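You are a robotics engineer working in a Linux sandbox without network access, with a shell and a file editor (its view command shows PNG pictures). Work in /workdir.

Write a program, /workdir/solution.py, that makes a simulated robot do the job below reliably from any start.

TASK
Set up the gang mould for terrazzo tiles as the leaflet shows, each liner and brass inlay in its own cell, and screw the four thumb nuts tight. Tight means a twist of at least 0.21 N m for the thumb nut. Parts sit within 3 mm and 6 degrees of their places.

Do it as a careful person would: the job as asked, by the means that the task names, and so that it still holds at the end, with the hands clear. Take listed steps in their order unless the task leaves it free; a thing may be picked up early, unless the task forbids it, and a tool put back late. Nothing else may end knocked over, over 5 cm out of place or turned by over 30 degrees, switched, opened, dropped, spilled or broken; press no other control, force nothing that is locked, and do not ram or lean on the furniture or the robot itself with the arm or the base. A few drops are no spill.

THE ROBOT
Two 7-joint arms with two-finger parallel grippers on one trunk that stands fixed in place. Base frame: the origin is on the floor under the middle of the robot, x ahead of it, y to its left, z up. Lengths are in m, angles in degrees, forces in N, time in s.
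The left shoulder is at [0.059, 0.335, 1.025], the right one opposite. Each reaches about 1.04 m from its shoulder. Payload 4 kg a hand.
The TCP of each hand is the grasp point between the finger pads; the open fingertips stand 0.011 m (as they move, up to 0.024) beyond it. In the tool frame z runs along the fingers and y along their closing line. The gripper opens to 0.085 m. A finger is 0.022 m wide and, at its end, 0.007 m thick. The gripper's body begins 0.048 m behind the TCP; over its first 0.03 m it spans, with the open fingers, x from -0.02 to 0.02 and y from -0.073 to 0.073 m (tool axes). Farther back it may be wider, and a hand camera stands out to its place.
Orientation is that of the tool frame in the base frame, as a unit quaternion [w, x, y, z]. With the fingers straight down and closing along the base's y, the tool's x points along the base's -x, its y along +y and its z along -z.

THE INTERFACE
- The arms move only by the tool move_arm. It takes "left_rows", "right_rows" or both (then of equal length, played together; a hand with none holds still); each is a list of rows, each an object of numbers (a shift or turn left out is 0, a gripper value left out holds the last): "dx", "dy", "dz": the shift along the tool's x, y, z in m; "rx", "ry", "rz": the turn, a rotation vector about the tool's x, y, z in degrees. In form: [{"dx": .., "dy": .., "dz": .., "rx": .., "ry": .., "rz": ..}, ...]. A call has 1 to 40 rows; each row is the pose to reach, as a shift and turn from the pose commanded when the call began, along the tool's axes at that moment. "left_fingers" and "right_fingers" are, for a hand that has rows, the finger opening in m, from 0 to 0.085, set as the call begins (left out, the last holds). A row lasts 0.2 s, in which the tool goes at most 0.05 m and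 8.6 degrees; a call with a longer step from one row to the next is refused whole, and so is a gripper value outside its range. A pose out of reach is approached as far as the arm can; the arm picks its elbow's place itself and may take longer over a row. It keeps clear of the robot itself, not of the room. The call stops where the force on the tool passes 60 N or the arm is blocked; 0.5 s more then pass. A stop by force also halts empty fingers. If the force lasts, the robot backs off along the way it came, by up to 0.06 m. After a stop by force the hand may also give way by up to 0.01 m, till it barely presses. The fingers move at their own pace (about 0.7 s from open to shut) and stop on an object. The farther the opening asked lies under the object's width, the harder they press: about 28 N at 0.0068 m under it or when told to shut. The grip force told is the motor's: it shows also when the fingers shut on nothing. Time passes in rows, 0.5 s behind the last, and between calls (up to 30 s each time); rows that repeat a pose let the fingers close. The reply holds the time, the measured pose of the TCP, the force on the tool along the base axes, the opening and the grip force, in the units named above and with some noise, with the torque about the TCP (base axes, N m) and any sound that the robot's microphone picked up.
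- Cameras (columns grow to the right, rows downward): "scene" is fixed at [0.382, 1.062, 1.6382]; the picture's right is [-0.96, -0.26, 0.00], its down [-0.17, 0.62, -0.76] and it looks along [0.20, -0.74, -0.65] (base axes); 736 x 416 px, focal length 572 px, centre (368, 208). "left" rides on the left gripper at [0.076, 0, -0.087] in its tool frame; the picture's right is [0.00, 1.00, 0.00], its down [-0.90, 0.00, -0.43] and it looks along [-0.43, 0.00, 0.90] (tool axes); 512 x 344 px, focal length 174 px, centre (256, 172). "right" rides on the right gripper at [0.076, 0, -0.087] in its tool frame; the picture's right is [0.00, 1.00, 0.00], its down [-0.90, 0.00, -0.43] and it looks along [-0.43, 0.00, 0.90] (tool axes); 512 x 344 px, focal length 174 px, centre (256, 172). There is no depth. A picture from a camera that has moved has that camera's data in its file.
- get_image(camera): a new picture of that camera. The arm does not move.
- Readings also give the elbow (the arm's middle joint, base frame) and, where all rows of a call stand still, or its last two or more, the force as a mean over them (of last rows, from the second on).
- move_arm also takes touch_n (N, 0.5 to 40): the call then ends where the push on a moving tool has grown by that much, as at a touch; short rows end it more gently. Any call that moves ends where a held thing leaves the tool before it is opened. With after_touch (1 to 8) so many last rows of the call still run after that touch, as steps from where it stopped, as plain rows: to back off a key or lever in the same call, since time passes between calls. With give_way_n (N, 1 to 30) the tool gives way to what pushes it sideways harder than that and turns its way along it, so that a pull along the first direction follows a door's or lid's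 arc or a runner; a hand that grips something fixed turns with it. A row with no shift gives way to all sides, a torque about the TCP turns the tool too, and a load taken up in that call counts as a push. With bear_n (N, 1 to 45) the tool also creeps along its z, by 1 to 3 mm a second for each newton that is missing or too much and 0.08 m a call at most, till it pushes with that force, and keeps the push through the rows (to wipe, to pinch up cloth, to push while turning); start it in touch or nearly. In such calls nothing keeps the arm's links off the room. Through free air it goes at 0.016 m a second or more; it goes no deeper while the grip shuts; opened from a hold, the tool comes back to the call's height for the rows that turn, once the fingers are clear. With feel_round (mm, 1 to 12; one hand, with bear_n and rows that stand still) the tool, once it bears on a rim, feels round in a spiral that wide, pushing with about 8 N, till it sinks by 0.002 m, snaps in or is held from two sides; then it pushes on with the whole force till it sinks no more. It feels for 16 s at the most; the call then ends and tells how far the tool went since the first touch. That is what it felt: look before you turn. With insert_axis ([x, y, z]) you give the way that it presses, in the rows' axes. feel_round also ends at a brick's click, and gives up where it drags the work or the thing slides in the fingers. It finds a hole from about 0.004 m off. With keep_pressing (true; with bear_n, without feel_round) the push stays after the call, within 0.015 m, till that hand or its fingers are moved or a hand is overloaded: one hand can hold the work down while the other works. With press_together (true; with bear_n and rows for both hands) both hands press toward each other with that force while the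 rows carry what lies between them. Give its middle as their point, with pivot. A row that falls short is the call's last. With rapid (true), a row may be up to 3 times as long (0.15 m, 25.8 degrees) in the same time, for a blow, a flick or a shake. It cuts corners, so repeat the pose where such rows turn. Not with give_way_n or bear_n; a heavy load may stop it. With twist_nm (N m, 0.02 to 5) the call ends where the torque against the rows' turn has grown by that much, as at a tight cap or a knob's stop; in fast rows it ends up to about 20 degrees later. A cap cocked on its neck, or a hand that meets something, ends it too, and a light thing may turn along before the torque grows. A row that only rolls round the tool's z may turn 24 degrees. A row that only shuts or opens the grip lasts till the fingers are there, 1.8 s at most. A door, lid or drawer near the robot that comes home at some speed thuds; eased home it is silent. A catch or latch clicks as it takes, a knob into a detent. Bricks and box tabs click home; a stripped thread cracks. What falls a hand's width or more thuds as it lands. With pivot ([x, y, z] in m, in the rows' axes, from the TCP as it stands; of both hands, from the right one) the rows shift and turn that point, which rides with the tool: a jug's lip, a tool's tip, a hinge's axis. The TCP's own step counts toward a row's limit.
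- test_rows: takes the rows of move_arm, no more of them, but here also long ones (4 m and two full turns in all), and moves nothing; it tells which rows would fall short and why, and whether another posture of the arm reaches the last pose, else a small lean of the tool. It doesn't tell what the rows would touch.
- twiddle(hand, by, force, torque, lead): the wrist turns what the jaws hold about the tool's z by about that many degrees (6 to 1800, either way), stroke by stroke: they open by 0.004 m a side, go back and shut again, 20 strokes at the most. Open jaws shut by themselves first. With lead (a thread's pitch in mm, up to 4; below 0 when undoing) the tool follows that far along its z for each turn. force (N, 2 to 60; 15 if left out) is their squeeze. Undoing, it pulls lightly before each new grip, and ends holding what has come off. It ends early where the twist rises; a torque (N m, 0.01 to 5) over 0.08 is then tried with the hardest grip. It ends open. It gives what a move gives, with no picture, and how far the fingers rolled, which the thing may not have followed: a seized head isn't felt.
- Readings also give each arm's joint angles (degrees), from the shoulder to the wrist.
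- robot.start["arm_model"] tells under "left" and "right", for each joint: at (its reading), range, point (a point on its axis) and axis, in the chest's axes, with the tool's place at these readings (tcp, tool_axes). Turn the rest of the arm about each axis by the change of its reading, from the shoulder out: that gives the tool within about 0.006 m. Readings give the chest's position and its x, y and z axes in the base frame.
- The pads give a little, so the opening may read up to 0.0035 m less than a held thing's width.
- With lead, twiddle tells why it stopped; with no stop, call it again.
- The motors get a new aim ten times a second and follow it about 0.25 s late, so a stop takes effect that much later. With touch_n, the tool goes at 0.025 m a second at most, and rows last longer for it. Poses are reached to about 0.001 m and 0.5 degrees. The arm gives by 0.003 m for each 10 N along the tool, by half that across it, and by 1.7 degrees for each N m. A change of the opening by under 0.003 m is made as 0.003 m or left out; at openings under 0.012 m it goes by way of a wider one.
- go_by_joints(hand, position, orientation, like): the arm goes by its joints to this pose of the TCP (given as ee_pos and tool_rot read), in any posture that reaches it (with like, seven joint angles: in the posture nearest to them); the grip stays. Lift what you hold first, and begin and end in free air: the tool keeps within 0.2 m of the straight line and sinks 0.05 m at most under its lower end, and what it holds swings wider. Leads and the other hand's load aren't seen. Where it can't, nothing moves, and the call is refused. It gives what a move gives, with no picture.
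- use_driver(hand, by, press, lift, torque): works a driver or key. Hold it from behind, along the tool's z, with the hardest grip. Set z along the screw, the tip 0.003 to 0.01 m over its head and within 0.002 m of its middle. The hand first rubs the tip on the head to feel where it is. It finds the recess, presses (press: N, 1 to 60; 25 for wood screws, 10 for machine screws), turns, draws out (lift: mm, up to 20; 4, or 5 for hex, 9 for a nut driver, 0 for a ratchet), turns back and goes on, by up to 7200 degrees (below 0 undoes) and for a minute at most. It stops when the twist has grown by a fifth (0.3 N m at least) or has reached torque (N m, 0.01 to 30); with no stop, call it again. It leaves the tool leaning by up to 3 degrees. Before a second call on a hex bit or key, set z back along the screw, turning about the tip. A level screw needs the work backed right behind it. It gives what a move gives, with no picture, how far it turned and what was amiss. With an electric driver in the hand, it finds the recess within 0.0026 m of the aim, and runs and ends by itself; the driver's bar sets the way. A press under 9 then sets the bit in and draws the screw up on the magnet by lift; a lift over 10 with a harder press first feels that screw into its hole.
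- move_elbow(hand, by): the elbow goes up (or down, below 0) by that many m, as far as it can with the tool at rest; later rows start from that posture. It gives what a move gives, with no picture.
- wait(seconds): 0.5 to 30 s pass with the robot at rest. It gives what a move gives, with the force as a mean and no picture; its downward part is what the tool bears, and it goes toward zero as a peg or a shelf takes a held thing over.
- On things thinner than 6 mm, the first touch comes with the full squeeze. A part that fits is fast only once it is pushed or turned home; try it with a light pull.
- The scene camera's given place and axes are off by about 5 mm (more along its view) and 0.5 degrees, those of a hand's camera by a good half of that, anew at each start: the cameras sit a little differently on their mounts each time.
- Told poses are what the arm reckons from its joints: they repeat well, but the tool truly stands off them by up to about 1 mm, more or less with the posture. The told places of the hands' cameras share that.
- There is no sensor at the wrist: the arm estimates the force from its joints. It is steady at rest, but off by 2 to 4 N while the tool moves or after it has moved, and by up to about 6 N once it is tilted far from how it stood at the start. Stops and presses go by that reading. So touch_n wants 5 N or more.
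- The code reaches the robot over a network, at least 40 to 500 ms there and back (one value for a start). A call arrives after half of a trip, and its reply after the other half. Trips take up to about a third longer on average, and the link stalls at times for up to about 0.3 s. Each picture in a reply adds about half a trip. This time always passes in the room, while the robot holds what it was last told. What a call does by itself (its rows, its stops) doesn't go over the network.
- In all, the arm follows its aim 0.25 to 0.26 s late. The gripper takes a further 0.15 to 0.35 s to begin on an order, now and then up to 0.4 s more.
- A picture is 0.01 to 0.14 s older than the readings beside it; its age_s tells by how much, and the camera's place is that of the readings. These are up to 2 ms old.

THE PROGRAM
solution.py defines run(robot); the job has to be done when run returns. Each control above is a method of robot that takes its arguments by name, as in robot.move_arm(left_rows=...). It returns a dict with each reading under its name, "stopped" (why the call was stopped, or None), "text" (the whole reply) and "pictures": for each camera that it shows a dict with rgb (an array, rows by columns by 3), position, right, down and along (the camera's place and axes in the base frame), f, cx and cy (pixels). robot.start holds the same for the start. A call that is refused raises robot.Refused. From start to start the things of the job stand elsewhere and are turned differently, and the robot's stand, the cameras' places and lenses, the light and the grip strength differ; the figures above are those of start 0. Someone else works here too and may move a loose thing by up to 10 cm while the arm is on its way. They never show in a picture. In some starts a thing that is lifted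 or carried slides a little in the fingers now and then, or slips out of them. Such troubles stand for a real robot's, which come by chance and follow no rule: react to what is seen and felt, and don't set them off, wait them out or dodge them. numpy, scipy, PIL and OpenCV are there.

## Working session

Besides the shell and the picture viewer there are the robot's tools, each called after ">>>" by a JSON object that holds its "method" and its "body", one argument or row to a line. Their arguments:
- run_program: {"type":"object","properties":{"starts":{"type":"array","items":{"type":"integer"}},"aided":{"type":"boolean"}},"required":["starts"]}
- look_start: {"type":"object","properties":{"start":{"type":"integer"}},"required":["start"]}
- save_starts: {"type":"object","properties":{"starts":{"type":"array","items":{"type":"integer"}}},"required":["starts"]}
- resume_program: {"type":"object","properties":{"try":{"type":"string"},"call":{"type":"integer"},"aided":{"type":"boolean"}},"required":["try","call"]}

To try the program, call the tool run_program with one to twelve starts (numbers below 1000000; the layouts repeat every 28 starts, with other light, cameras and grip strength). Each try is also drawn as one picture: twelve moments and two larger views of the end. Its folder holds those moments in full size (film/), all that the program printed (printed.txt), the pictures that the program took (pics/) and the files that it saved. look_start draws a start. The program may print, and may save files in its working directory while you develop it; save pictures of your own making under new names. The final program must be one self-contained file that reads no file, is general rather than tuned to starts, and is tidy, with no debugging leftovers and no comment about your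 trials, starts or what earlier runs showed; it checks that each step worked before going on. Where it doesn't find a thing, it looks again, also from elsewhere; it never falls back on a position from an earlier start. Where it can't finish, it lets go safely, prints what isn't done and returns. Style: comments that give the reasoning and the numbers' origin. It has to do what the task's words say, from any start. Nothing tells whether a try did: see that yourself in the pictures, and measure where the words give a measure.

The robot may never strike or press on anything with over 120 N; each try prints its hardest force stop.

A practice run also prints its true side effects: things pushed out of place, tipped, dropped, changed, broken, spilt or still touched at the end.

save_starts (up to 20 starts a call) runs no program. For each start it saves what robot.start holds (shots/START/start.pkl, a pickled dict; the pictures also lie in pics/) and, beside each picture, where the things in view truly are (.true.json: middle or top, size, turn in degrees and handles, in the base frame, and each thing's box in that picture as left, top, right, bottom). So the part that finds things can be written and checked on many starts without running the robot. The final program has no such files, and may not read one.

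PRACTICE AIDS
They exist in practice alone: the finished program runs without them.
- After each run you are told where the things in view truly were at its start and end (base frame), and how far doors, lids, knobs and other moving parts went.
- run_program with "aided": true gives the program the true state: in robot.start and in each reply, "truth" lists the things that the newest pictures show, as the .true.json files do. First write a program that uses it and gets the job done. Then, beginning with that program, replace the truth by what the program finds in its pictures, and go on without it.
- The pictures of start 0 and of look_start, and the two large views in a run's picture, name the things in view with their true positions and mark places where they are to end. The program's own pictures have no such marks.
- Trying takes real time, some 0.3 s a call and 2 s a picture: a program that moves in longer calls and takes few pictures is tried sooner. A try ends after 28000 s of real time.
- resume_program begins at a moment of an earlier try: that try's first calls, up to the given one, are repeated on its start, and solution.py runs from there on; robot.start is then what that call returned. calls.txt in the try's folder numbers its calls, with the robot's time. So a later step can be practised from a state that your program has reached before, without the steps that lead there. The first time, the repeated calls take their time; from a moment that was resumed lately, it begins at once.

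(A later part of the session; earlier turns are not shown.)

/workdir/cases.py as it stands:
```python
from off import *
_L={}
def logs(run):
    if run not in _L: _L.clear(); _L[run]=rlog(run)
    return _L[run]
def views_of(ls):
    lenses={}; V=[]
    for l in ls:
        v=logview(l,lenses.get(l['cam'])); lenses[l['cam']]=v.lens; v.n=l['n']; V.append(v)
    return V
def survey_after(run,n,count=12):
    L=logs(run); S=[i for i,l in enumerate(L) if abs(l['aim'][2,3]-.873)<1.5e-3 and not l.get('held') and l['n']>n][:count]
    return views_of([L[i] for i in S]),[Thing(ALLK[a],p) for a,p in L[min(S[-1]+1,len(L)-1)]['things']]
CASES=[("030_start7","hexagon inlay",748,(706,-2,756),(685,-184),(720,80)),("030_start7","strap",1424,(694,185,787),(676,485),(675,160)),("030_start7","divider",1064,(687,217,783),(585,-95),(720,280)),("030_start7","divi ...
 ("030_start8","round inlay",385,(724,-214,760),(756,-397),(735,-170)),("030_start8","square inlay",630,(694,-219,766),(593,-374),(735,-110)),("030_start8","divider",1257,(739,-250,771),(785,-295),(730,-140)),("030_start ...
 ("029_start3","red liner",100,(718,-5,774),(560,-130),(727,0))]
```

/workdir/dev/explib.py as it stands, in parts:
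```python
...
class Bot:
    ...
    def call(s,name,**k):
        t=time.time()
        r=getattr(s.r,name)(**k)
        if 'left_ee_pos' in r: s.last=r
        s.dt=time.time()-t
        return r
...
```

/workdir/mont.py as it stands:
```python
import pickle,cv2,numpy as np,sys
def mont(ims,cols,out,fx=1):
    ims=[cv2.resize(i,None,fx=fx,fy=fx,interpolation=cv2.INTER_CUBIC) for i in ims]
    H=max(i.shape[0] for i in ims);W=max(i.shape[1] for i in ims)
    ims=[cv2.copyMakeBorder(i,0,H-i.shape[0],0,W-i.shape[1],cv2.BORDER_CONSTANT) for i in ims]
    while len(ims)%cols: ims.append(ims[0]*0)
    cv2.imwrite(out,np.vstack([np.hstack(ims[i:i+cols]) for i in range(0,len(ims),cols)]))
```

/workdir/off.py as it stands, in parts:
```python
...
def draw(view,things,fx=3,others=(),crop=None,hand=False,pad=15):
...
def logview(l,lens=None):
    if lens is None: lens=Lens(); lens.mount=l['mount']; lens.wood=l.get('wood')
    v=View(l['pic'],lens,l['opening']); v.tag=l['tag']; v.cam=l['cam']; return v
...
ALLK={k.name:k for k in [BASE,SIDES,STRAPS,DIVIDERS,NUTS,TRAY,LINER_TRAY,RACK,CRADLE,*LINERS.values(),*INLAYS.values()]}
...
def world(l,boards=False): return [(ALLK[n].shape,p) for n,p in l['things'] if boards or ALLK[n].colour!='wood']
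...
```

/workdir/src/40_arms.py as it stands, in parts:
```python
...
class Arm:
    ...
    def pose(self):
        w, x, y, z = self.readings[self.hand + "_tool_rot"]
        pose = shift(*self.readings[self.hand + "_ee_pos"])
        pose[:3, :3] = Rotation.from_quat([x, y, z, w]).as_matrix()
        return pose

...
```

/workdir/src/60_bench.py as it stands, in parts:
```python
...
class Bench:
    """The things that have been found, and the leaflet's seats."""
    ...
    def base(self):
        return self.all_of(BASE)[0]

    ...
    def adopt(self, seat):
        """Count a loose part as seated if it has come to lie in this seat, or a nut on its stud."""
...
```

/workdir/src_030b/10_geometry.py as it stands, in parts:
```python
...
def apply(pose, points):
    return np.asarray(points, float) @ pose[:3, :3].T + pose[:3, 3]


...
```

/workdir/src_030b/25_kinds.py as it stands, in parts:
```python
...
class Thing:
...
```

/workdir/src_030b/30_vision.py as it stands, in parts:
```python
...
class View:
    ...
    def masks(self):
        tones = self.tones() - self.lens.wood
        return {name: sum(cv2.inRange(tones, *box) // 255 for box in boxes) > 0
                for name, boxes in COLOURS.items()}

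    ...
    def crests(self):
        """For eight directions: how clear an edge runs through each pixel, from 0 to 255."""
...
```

```bash
cd /workdir; for s in 43 51; do echo "=== $s"; grep -n "found.*liner\|plan green\|confirm green\|examined\|^!!\|gone\|slide" runs/032_start$s/trace.txt | cut -c1-150 | head -24; done; echo; grep -n "seated divider\|^!!\|examined\|found div\|missing" runs/032_start44/trace.txt | cut -c1-150 | sed -n 6,32p;  echo; grep -n "seated divider\|^!!\|examined\|found div\|missing" runs/032_start49/trace.txt | cut -c1-150 | sed -n 6,50p
```

```text
=== 43
18:  found red liner [553.7 6.7 749.0] yaw -49.2 tilt 0.0
19:  found blue liner [557.4 167.5 749.0] yaw 178.3 tilt 0.0
20:  found green liner [594.3 -87.1 749.0] yaw -88.2 tilt 0.0
21:  found yellow liner [623.9 154.4 749.0] yaw 0.9 tilt 0.0
37:  examined square inlay 0.43 0.41 [530.6 -234.5 745.5] yaw 155.7 tilt 19.5
42:  examined round inlay 0.43 0.4 [834.1 -295.9 745.1] yaw 175.2 tilt 18.8
44:  slide [743.4 46.2 740.0] yaw -91.9 tilt 0.0 [739.4 78.2 740.0] yaw -83.9 tilt 0.0
91:  plan green liner left True 1.12 10.0 48.3 6.0 0.0 0.0
93:  confirm green liner 0.53 0.47 [ 0.92  0.57  0.    0.    0.   -0.23]
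94:!! 294 s: the hand did not get to the green liner
108:  gone green liner 0.13
109:  found green liner [598.2 -57.3 749.0] yaw -88.1 tilt 0.0
114:  examined green liner 0.43 0.43 [597.7 -57.3 748.2] yaw -88.1 tilt 0.0
115:  found green liner [597.7 -57.3 748.2] yaw -88.1 tilt 0.0
116:!! 357 s: no way was found to bring the green liner
175:!! 546 s: no way was found to bring the green liner
189:!! 587 s: no way was found to bring the green liner
203:!! 632 s: no way was found to bring the green liner
217:!! 681 s: no way was found to bring the green liner
231:!! 728 s: no way was found to bring the green liner
245:!! 775 s: no way was found to bring the green liner
246:!! GIVE UP no way was found to bring the green liner
=== 51
18:  found red liner [590.3 105.6 749.0] yaw -90.2 tilt 0.0
19:  found blue liner [590.5 261.7 749.0] yaw -90.1 tilt 0.0
20:  found green liner [618.2 15.6 749.0] yaw -151.6 tilt 0.0
21:  found yellow liner [590.4 183.4 749.0] yaw -89.8 tilt 0.0
37:  examined hexagon inlay 0.46 0.44 [534.3 -86.7 746.1] yaw -123.3 tilt 18.0
39:  slide [748.0 143.7 740.0] yaw -89.6 tilt 0.0 [706.0 151.7 740.0] yaw -85.6 tilt 0.0
77:!! 181 s: no way was found to bring the green liner
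91:  gone blue liner 0.16
92:  found blue liner [578.8 260.2 749.0] yaw -87.4 tilt 0.0
97:  examined blue liner 0.46 0.45 [578.0 260.2 747.2] yaw -87.3 tilt 0.0
98:  found blue liner [578.0 260.2 747.2] yaw -87.3 tilt 0.0
143:!! 336 s: no way was found to bring the green liner
157:!! 367 s: no way was found to bring the green liner
171:!! 410 s: no way was found to bring the green liner
185:!! 452 s: no way was found to bring the green liner
199:  gone strap 0.19
204:  examined strap 0.2 0.2 [719.7 475.5 757.0] yaw 177.8 tilt 0.0
206:!! 521 s: no way was found to bring the green liner
220:!! 570 s: no way was found to bring the green liner
221:!! GIVE UP no way was found to bring the green liner

191:  seated divider 1 0.44 0.58 201 [-0.05  0.06  0.95 -0.25 -0.74  0.09]
206:  seated divider 2 0.49 0.65 203 [-0.54  0.57  1.09 -0.3  -0.04 -0.34]
220:  seated divider 3 0.44 0.59 203 [-0.73 -0.18  0.13 -0.08 -0.26 -0.37]
234:  seated divider 4 0.35 0.63 215 [-0.95 -1.07  0.51  0.38  0.39 -0.05]
248:  seated divider 5 0.18 0.59 169 [-0.89 -0.96 -0.03  0.02 -0.18 -0.26]
253:  seated divider 5 0.07 0.46 719 [-1.22 -1.4   0.45 -0.15  0.56  0.11]
254:!! 717 s: the divider 5 is not seen in its place
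273:  examined divider 0.18 0.07 [909.2 -244.3 739.1] yaw 78.3 tilt 22.9
278:  examined divider 0.2 0.02 [899.9 -203.8 782.3] yaw -143.6 tilt 157.8
279:  found divider [899.9 -203.8 782.3] yaw -143.6 tilt 157.8
280:!! 814 s: no way was found to bring the divider 5
299:  examined divider 0.16 0.06 [907.3 -228.5 743.2] yaw -101.7 tilt 8.0
304:  examined divider 0.12 0.04 [918.3 -245.5 821.0] yaw 81.2 tilt 160.1
308:  examined divider 0.12 0.05 [957.7 -218.2 773.6] yaw -100.6 tilt 20.9
309:  missing divider
327:  examined divider 0.15 0.05 [939.7 -219.8 815.3] yaw 77.0 tilt 163.6
332:  examined divider 0.2 0.07 [921.7 -232.6 748.4] yaw -96.0 tilt 25.7
336:  examined divider 0.09 0.09 [951.0 -104.9 749.0] yaw 65.1 tilt 0.0
337:  missing divider
355:  examined divider 0.15 0.05 [938.5 -225.4 815.8] yaw 81.5 tilt 163.4
360:  examined divider 0.19 0.07 [922.0 -247.7 743.5] yaw 80.1 tilt 15.8
364:  examined divider 0.11 0.11 [953.7 -100.8 749.0] yaw -116.0 tilt 0.0
365:  missing divider
366:!! 1311 s: no way was found to bring the divider 5
384:  examined divider 0.09 0.05 [942.7 -215.2 823.1] yaw 75.1 tilt 175.4
388:  examined divider 0.25 0.11 [911.3 -228.1 776.9] yaw -97.0 tilt 158.9
389:  found divider [911.3 -228.1 776.9] yaw -97.0 tilt 158.9

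37:  examined square inlay 0.45 0.42 [531.9 -338.0 744.6] yaw 128.3 tilt 12.9
208:  seated divider 1 0.07 0.52 184 [-0.69 -0.18  0.6   0.37 -0.07 -0.49]
213:  seated divider 1 0.1 0.51 785 [-1.13 -0.14  0.73  0.23 -0.03  0.2 ]
214:!! 548 s: the divider 1 is not seen in its place
233:  examined strap 0.02 0.0 [618.3 281.4 816.8] yaw -135.2 tilt 78.9
238:  examined strap 0.11 0.09 [757.8 366.9 758.8] yaw 176.1 tilt 6.1
242:  examined strap 0.15 0.13 [753.3 367.1 759.8] yaw -4.1 tilt 6.2
246:  examined strap 0.03 0.01 [728.5 127.2 752.4] yaw -139.1 tilt 85.7
251:  examined divider 0.12 0.05 [751.9 383.8 762.4] yaw -3.9 tilt 100.3
255:  examined divider 0.14 0.07 [720.2 385.0 763.4] yaw -3.9 tilt 90.0
259:  examined divider 0.06 0.05 [734.6 365.0 797.0] yaw 177.3 tilt 155.3
260:  missing strap divider
278:  examined strap 0.19 0.19 [699.4 371.6 757.7] yaw -4.0 tilt 0.0
283:  examined strap 0.15 0.23 [708.0 371.4 757.0] yaw -4.0 tilt 0.0
289:  examined divider 0.06 0.05 [573.3 369.5 761.9] yaw 165.0 tilt 25.3
294:  examined divider 0.15 0.02 0.12 [722.1 171.0 792.4] yaw 71.1 tilt 180.0
295:  missing divider
314:  examined strap 0.19 0.18 [703.9 371.4 758.0] yaw -3.9 tilt 0.0
319:  examined strap 0.07 0.08 [750.3 368.3 757.0] yaw -4.0 tilt 0.0
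323:  examined strap 0.03 0.01 [575.0 187.9 743.0] yaw 123.3 tilt 45.6
327:  examined strap 0.02 0.01 [713.2 247.1 788.6] yaw 56.1 tilt 79.3
332:  examined divider 0.06 0.04 [762.6 367.7 787.7] yaw 178.0 tilt 159.4
337:  examined divider 0.15 0.07 0.08 [721.7 178.7 754.5] yaw 6.9 tilt 10.6
341:  examined divider 0.06 0.05 [672.0 361.3 762.5] yaw 175.9 tilt 32.6
342:  missing strap divider
355:!! 1301 s: the divider 1 does not go in
376:  examined strap 0.2 0.2 [707.4 370.9 757.0] yaw -4.1 tilt 0.0
381:  examined strap 0.02 0.0 [705.5 278.1 796.7] yaw 47.3 tilt 83.4
385:  examined strap 0.1 0.09 [744.3 367.6 759.8] yaw 176.0 tilt 6.4
389:  examined strap 0.03 0.01 [572.6 150.3 772.1] yaw 77.2 tilt 82.9
394:  examined divider 0.08 0.03 [748.4 368.8 788.5] yaw -4.4 tilt 159.1
398:  examined divider 0.06 0.07 [747.3 382.5 749.0] yaw 176.4 tilt 0.0
402:  examined divider 0.07 0.06 [664.8 381.8 783.6] yaw -0.3 tilt 175.4
403:  missing strap divider
421:  examined strap 0.21 0.21 [699.2 371.8 758.0] yaw -3.9 tilt 0.0
427:  examined divider 0.12 0.05 [571.6 374.5 797.6] yaw 13.3 tilt 166.9
432:  examined divider 0.15 0.06 0.14 [720.2 170.9 792.4] yaw -31.0 tilt 180.0
433:  missing divider
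452:  examined divider 0.25 0.12 0.14 [720.4 178.4 752.5] yaw -179.1 tilt 15.8
453:  found divider [720.4 178.4 752.5] yaw -179.1 tilt 15.8
457:!! 1863 s: the divider is not where it was
474:!! 1919 s: the divider is not where it was
493:  examined strap 0.15 0.14 [716.9 370.5 757.9] yaw 176.0 tilt 0.0
498:  examined strap 0.11 0.09 [755.4 366.9 759.3] yaw 176.0 tilt 6.0
502:  examined strap 0.37 0.34 [709.8 370.2 759.1] yaw -4.0 tilt 5.4
```

```bash
cd /workdir && cat t40.py t36.py; grep -n "look\|^!!\|examined\|gone\|plan" runs/032_start48/trace.txt | cut -c1-150 | sed -n 14,50p | tr '\n' ' ' | sed 's/  */ /g'
```

```text
from off import *
import sys
# usage: t40.py RUN call[,call..] [fx] [raw]: draw next entry's things on this picture
L=rlog(sys.argv[1]); calls=[int(c) for c in sys.argv[2].split(',')]; fx=int(sys.argv[3]) if len(sys.argv)>3 else 2
ims=[]
for c in calls:
    i=[k for k,l in enumerate(L) if l['n']==c][0]
    v=logview(L[i]); ims.append(draw(v,[] if len(sys.argv)>4 else world(L[min(i+1,len(L)-1)]),fx))
mont(ims,1 if len(ims)<3 else 2,'v/a.png')
from off import *
import time
for s in map(int,sys.argv[1:]):
    b=Bench(); b.things=[Thing(ALLK[n],p) for n,p in pickle.load(open(f'found_{s}.pkl','rb'))]; t0=time.time()
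    g=working_place(b.base.pose,b.room(b.base)); out=[pp(g)[:22]+' %.0f'%yaw_of(g)]; b.move_mould(g)
    for seat in b.seats:
        txt=seat.name[:3]
        for leg in range(4):
            targets=alike(seat.kind,raised(b.place_of(seat),seat.rest))
            plans=[(*plan_carry(t,targets,seat.entry+.005,b.room(t),b.base.pose),t) for t in b.loose(seat.kind)]
            c,direct,cost,t=min(plans,key=lambda p:p[2])
            if not c: txt+=' NONE!!!'; t.pose=b.place_of(seat); seat.thing=t; break
            txt+=f" {c.hand[0]}{twist_and_lean(c.grip)[1][1]:.0f}/{cost:.0f}"
            if direct:
                h=max(seat.entry+.008,.022)
                if not plan_landing(seat.kind,c.hand,aloft(t.pose@c.grip),c.grip,c.width,targets,h-seat.rest,b.room(t)): txt+=' NOLAND!!!'
            t.pose=c.target
            if direct: seat.thing=t; t.pose=raised(t.pose,-seat.rest); break
        if seat.kind is NUTS:
            p=plan_strokes(b.place_of(seat),b.room(t)); txt+=f" S{p[0][0]}{twist_and_lean(p[1])[1][1]:.0f}x{p[2]}" if p else ' NOSTROKE!!!'
        out.append(txt)
    print(s,' | '.join(out),round(time.time()-t0),flush=True)
35: [look r 31 ] 36: [look r 33 ] 37: examined square inlay 0.4 0.36 [534.8 -218.2 743.8] yaw -6.4 tilt 18.2 40: [look r 37 ] 42: [look l 40 ] 44: [look l 47 ] 47: plan slotted side, pin side left False 5.01 5.0 30.2 6.0 0.0 0.0 48: [look l 52 ] 51: [look l 56 ] 53:!! 156 s: stopped in row 12 (left hand): the held thing left the tool; the commanded pose is now the measured one 54: [look l 61 ] 55: [look l 63 ] 56: [look l 65 ] 57: [look l 67 ] 58: [look l 69 ] 59: [look l 71 ] 60: [look r 76 ] 61: [look r 78 ] 62: [look r 80 ] 63: [look r 82 ] 64: [look r 84 ] 65: [look r 86 ] 66: gone base 0.17 69: [look l 89 ] 70: [look l 93 ] 71: [look l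 95 ] 73: examined slotted side 0.51 0.34 0.01 0.02 [749.9 95.6 766.2] yaw -85.3 tilt 90.0 75:!! 226 s: no way was found to bring the slotted side, pin side 76: [look l 98 ] 77: [look l 100 ] 78: [look l 102 ] 79: [look l 104 ] 80: [look l 106 ] 81: [look l 108 ] 82: [look r 111 ] 83: [look r 113 ] 84: [look r 115 ] 
```

```bash
cd /workdir && cat > t77.py <<'EOF'
from cases import *
# usage: t77.py run:call[:raw] ...  whole pictures with the world drawn
ims=[]
for a in sys.argv[1:]:
    run,c,*raw=a.split(':'); L=logs(run); i=min(range(len(L)),key=lambda k:abs(L[k]['n']-int(c)))
    ims.append(draw(logview(L[i]),[] if raw else world(L[min(i+1,len(L)-1)]),2)[:560,130:900])
mont(ims,2,'v/a.png')
EOF
grep -n "look" runs/032_start43/trace.txt | awk -F: '$1>176&&$1<190' | tr '\n' ' '; grep -n "look" runs/032_start51/trace.txt | awk -F: '$1>143&&$1<157' | tr '\n' ' '; python3 t77.py 032_start43:255:r 032_start51:190:r 032_start48:89:r 032_start48:95:r
```

```text
177:  [look l 238 ] 178:  [look l 240 ] 179:  [look l 242 ] 180:  [look l 244 ] 181:  [look l 246 ] 182:  [look r 249 ] 183:  [look r 251 ] 184:  [look r 253 ] 185:  [look r 255 ] 186:  [look r 257 ] 187:  [look r 259 ] 144:  [look l 176 ] 145:  [look l 178 ] 146:  [look l 180 ] 147:  [look l 182 ] 148:  [look l 184 ] 149:  [look l 186 ] 150:  [look r 189 ] 151:  [look r 191 ] 152:  [look r 193 ] 153:  [look r 195 ] 154:  [look r 197 ] 155:  [look r 199 ] 
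```

View /workdir/v/a.png

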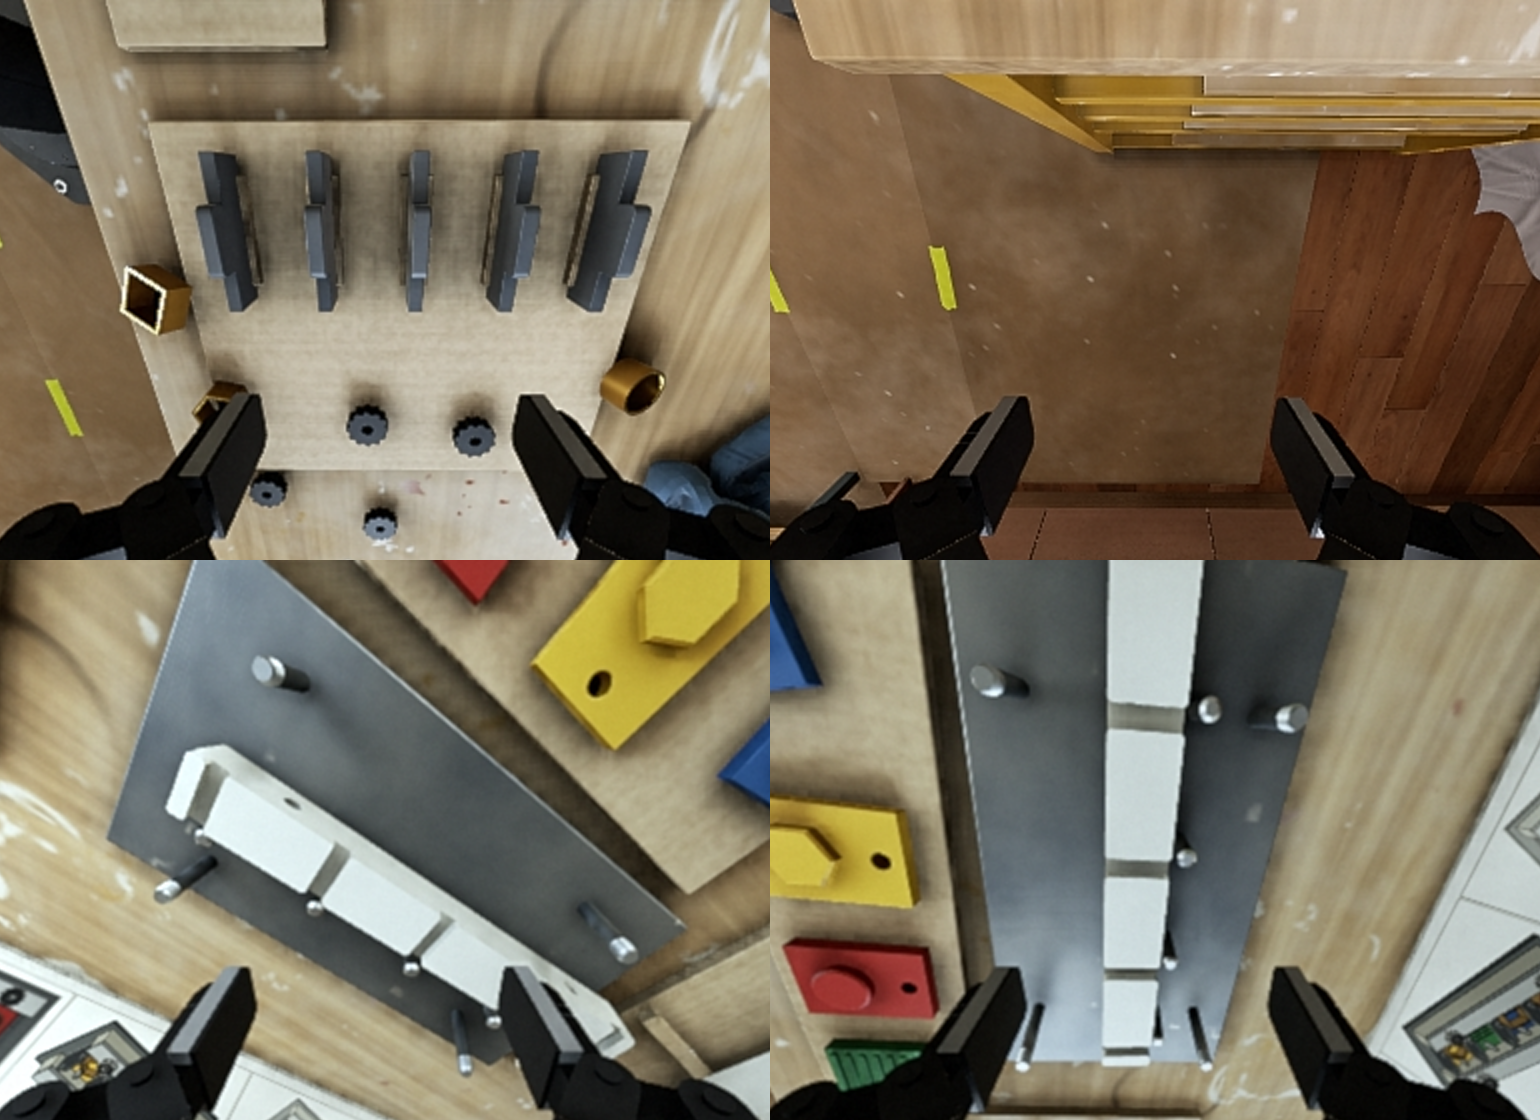

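```bash
cd /workdir && sed -n 90,130p off.py; cat > t78.py <<'EOF'
from cases import *
# top view of the believed world at a call
def topview(things,c,r=.2,px=700):
    im=np.full((px,px,3),255,np.uint8); s=px/(2*r)
    col={'wood':(150,200,230),'grey':(120,120,120),'white':(200,200,200),'dark':(0,0,0),'brass':(0,150,200),'red':(0,0,255),'green':(0,170,0),'blue':(255,0,0),'yellow':(0,220,220)}
    S=sorted([(apply(t.pose,so.corners)[:,2].max(),i,j) for i,t in enumerate(things) for j,so in enumerate(t.kind.shape.solids)])
    for _,i,j in S:
        t=things[i]; P=apply(t.pose,t.kind.shape.solids[j].corners); uv=np.c_[-(P[:,1]-c[1]),-(P[:,0]-c[0])]*s+px/2
        h=cv2.convexHull(uv.round().astype(np.int32)); cv2.fillConvexPoly(im,h,col[t.kind.colour]); cv2.polylines(im,[h],True,(60,60,60),1)
    return im
def bench_at(run,c):
    L=logs(run); i=min(range(len(L)),key=lambda k:abs(L[k]['n']-int(c))); b=Bench(); b.things=[Thing(ALLK[a],p) for a,p in L[i]['things']]
    for s in b.seats:
        if not s.on or s.on.thing: b.adopt(s)
    return b
if __name__=='__main__':
    ims=[]
    for a in sys.argv[1:]:
        run,c=a.split(':'); b=bench_at(run,c); ims.append(topview(b.things,b.base.pose[:3,3]-(.06,.03,0),.24,500))
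    mont(ims,3,'v/a.png')
EOF
python3 t78.py 032_start43:238 032_start51:35 032_start51:176; cp v/a.png v/b.png; python3 t77.py 032_start43:246 032_start43:259 032_start51:184 032_start51:186
```

```text
            if 'pic' in l: l['pic']['rgb']=cv2.imdecode(l['pic']['png'],1)
            L.append(l)
np.set_printoptions(suppress=True,linewidth=200)
SURV.pop(8); SURV.pop(24)
for f in sorted(glob.glob('/workdir/runs/0[1-9]*_start*/log.pkl')+glob.glob('/workdir/runs/[1-9]*_start*/log.pkl')):
    s=int(f.split('start')[1].split('/')[0])
    if 'resume' not in f and s not in SURV: SURV[s]=f
def surv(s): return [l for l in readlog(SURV[s])[:16] if l['tag'] in ('survey','cal')]
ALLK={k.name:k for k in [BASE,SIDES,STRAPS,DIVIDERS,NUTS,TRAY,LINER_TRAY,RACK,CRADLE,*LINERS.values(),*INLAYS.values()]}
def rlog(n): return readlog(glob.glob(f'/workdir/runs/{n}*/log.pkl')[0])
def world(l,boards=False): return [(ALLK[n].shape,p) for n,p in l['things'] if boards or ALLK[n].colour!='wood']
def loadck(f):
    d=pickle.load(open(f,'rb')); b=Bench()
    b.things=[Thing(ALLK[n],p) for n,p in d['things']]
    for s,i in zip(b.seats,d['seats']): s.thing=None if i is None else b.things[i]
    return b
```

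View /workdir/v/b.png

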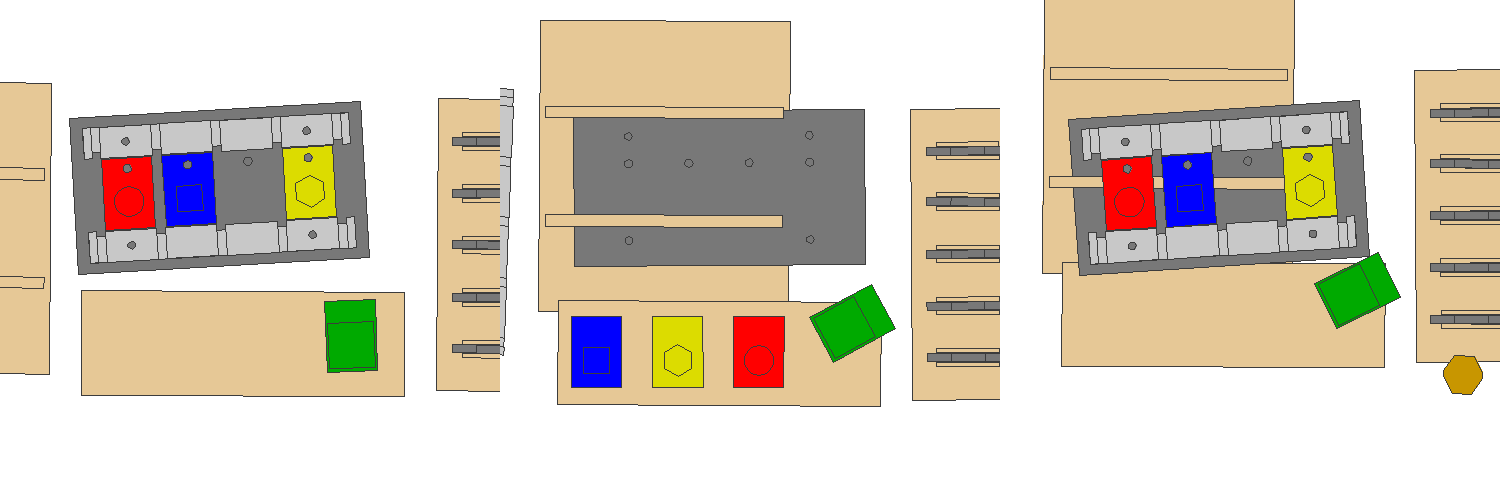

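View /workdir/v/a.png

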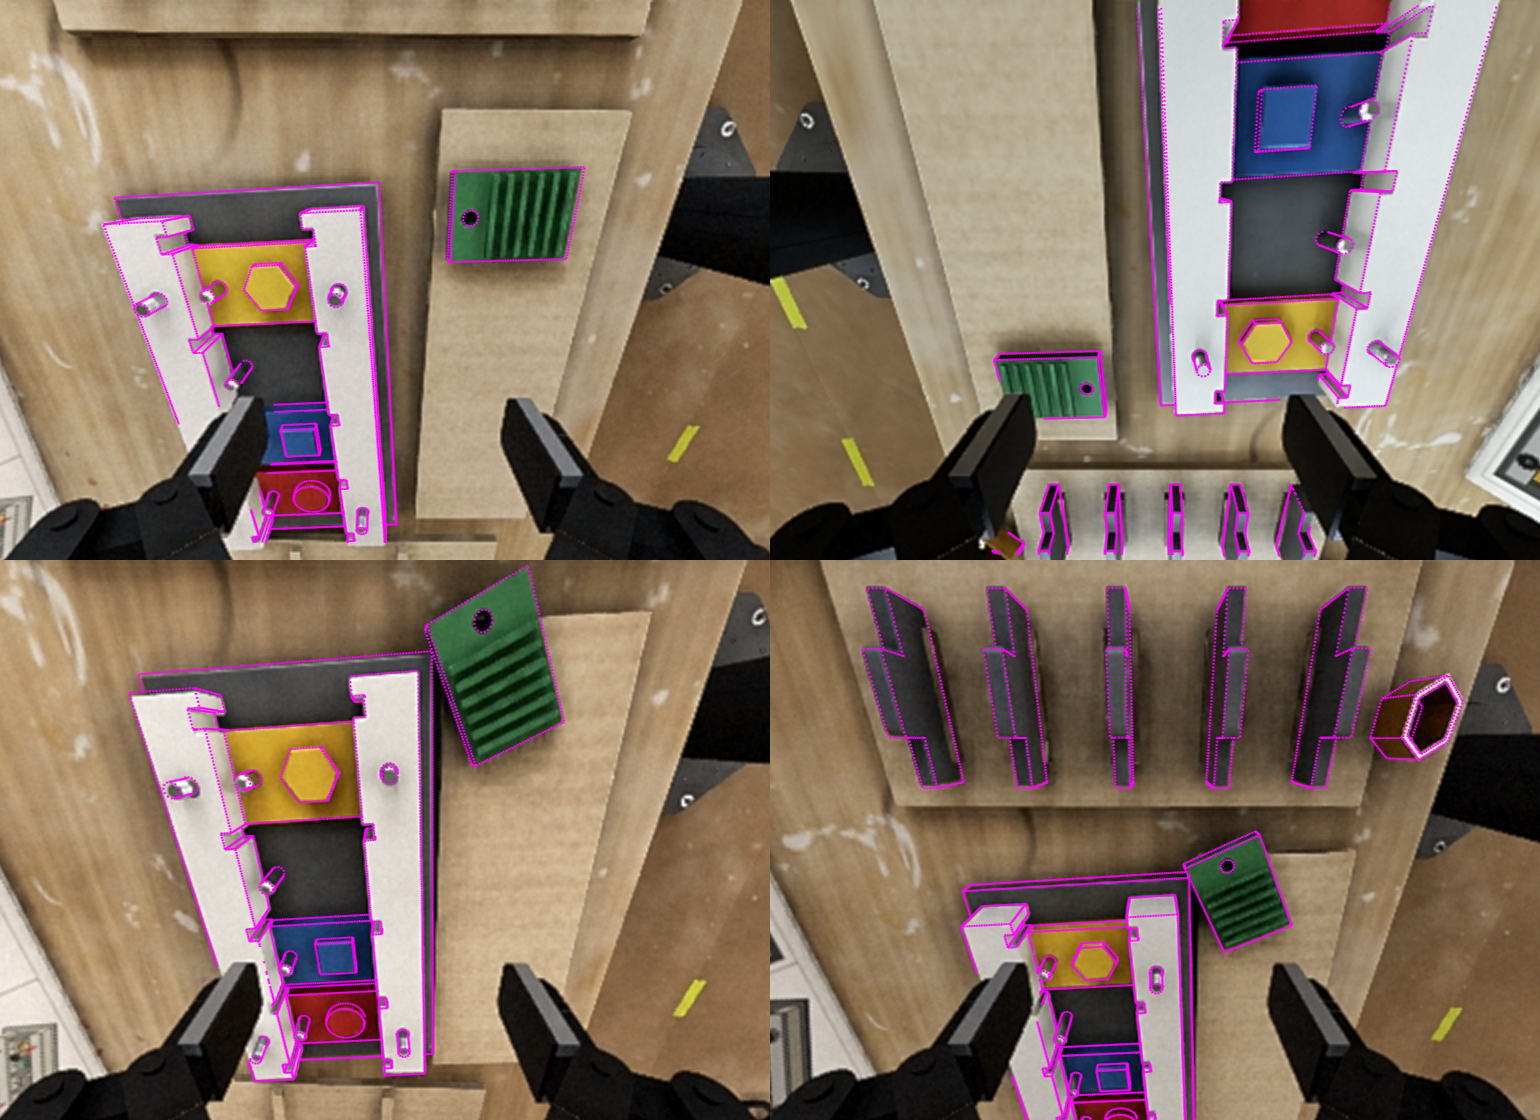

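```bash
cd /workdir && grep -n -B8 "is not seen in its" runs/032_start44/trace.txt runs/032_start49/trace.txt | grep look | cut -c1-70; sed -n 216,245p runs/032_start49/trace.txt | cut -c1-120; cat > t79.py <<'EOF'
from cases import *
# picture, colour classes
PAL={'wood':(150,200,230),'white':(255,255,255),'grey':(130,130,130),'dark':(60,60,60),'blue':(255,0,0),'green':(0,170,0),'red':(0,0,255),'yellow':(0,220,220),'brass':(0,110,160),'black':(0,0,0)}
ims=[]
for a in sys.argv[1:]:
    run,c=a.split(':'); L=logs(run); i=min(range(len(L)),key=lambda k:abs(L[k]['n']-int(c))); v=logview(L[i])
    m=np.full(v.rgb.shape,(255,0,255),np.uint8)
    for k,c in PAL.items(): m[v.masks[k]]=c
    e=cv2.cvtColor(v.crests.max(0),cv2.COLOR_GRAY2BGR)
    ims+=[cv2.resize(np.ascontiguousarray(x[:260,80:432]),None,fx=1.45,fy=1.45,interpolation=cv2.INTER_AREA) for x in (v.rgb[...,::-1],m,e)]
mont(ims,3,'v/a.png')
EOF
```

```text
runs/032_start44/trace.txt-246-  [look r 294 ]
runs/032_start44/trace.txt-249-  [look r 296 ]
runs/032_start44/trace.txt-250-  [look r 298 ]
runs/032_start44/trace.txt-251-  [look r 300 ]
runs/032_start49/trace.txt-206-  [look l 260 ]
runs/032_start49/trace.txt-209-  [look l 264 ]
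runs/032_start49/trace.txt-210-  [look l 266 ]
runs/032_start49/trace.txt-211-  [look l 268 ]
  [look l 274 ]
  [look l 276 ]
  [look l 278 ]
  [look l 280 ]
  [look l 282 ]
  [look r 285 ]
  [look r 287 ]
  [look r 289 ]
  [look r 291 ]
  [look r 293 ]
  [look r 295 ]
  mould 0.53 0.53 0.53 0.42 0.54 5229 [-0.64  0.41  0.22 -0.    0.02  0.09]
  gone strap 0.17
  found strap [670.7 374.3 757.0] yaw 176.1 tilt 0.0
  [look l 298 ]
  [look l 300 ]
  [look l 302 ]
  examined strap 0.02 0.0 [618.3 281.4 816.8] yaw -135.2 tilt 78.9
  traces strap [0.728 0.352 0.794 0.231] [0.678 0.356 0.794 0.182] [0.776 0.366 0.77  0.128]
  [look l 306 ]
  [look l 308 ]
  [look l 310 ]
  examined strap 0.11 0.09 [757.8 366.9 758.8] yaw 176.1 tilt 6.1
  [look l 314 ]
  [look l 316 ]
  [look l 320 ]
  examined strap 0.15 0.13 [753.3 367.1 759.8] yaw -4.1 tilt 6.2
  [look l 323 ]
  [look l 327 ]
  [look l 329 ]
```

```bash
cd /workdir && python3 t79.py 032_start44:298 032_start49:264 032_start49:278 032_start49:310
```

```text
(no output)
```

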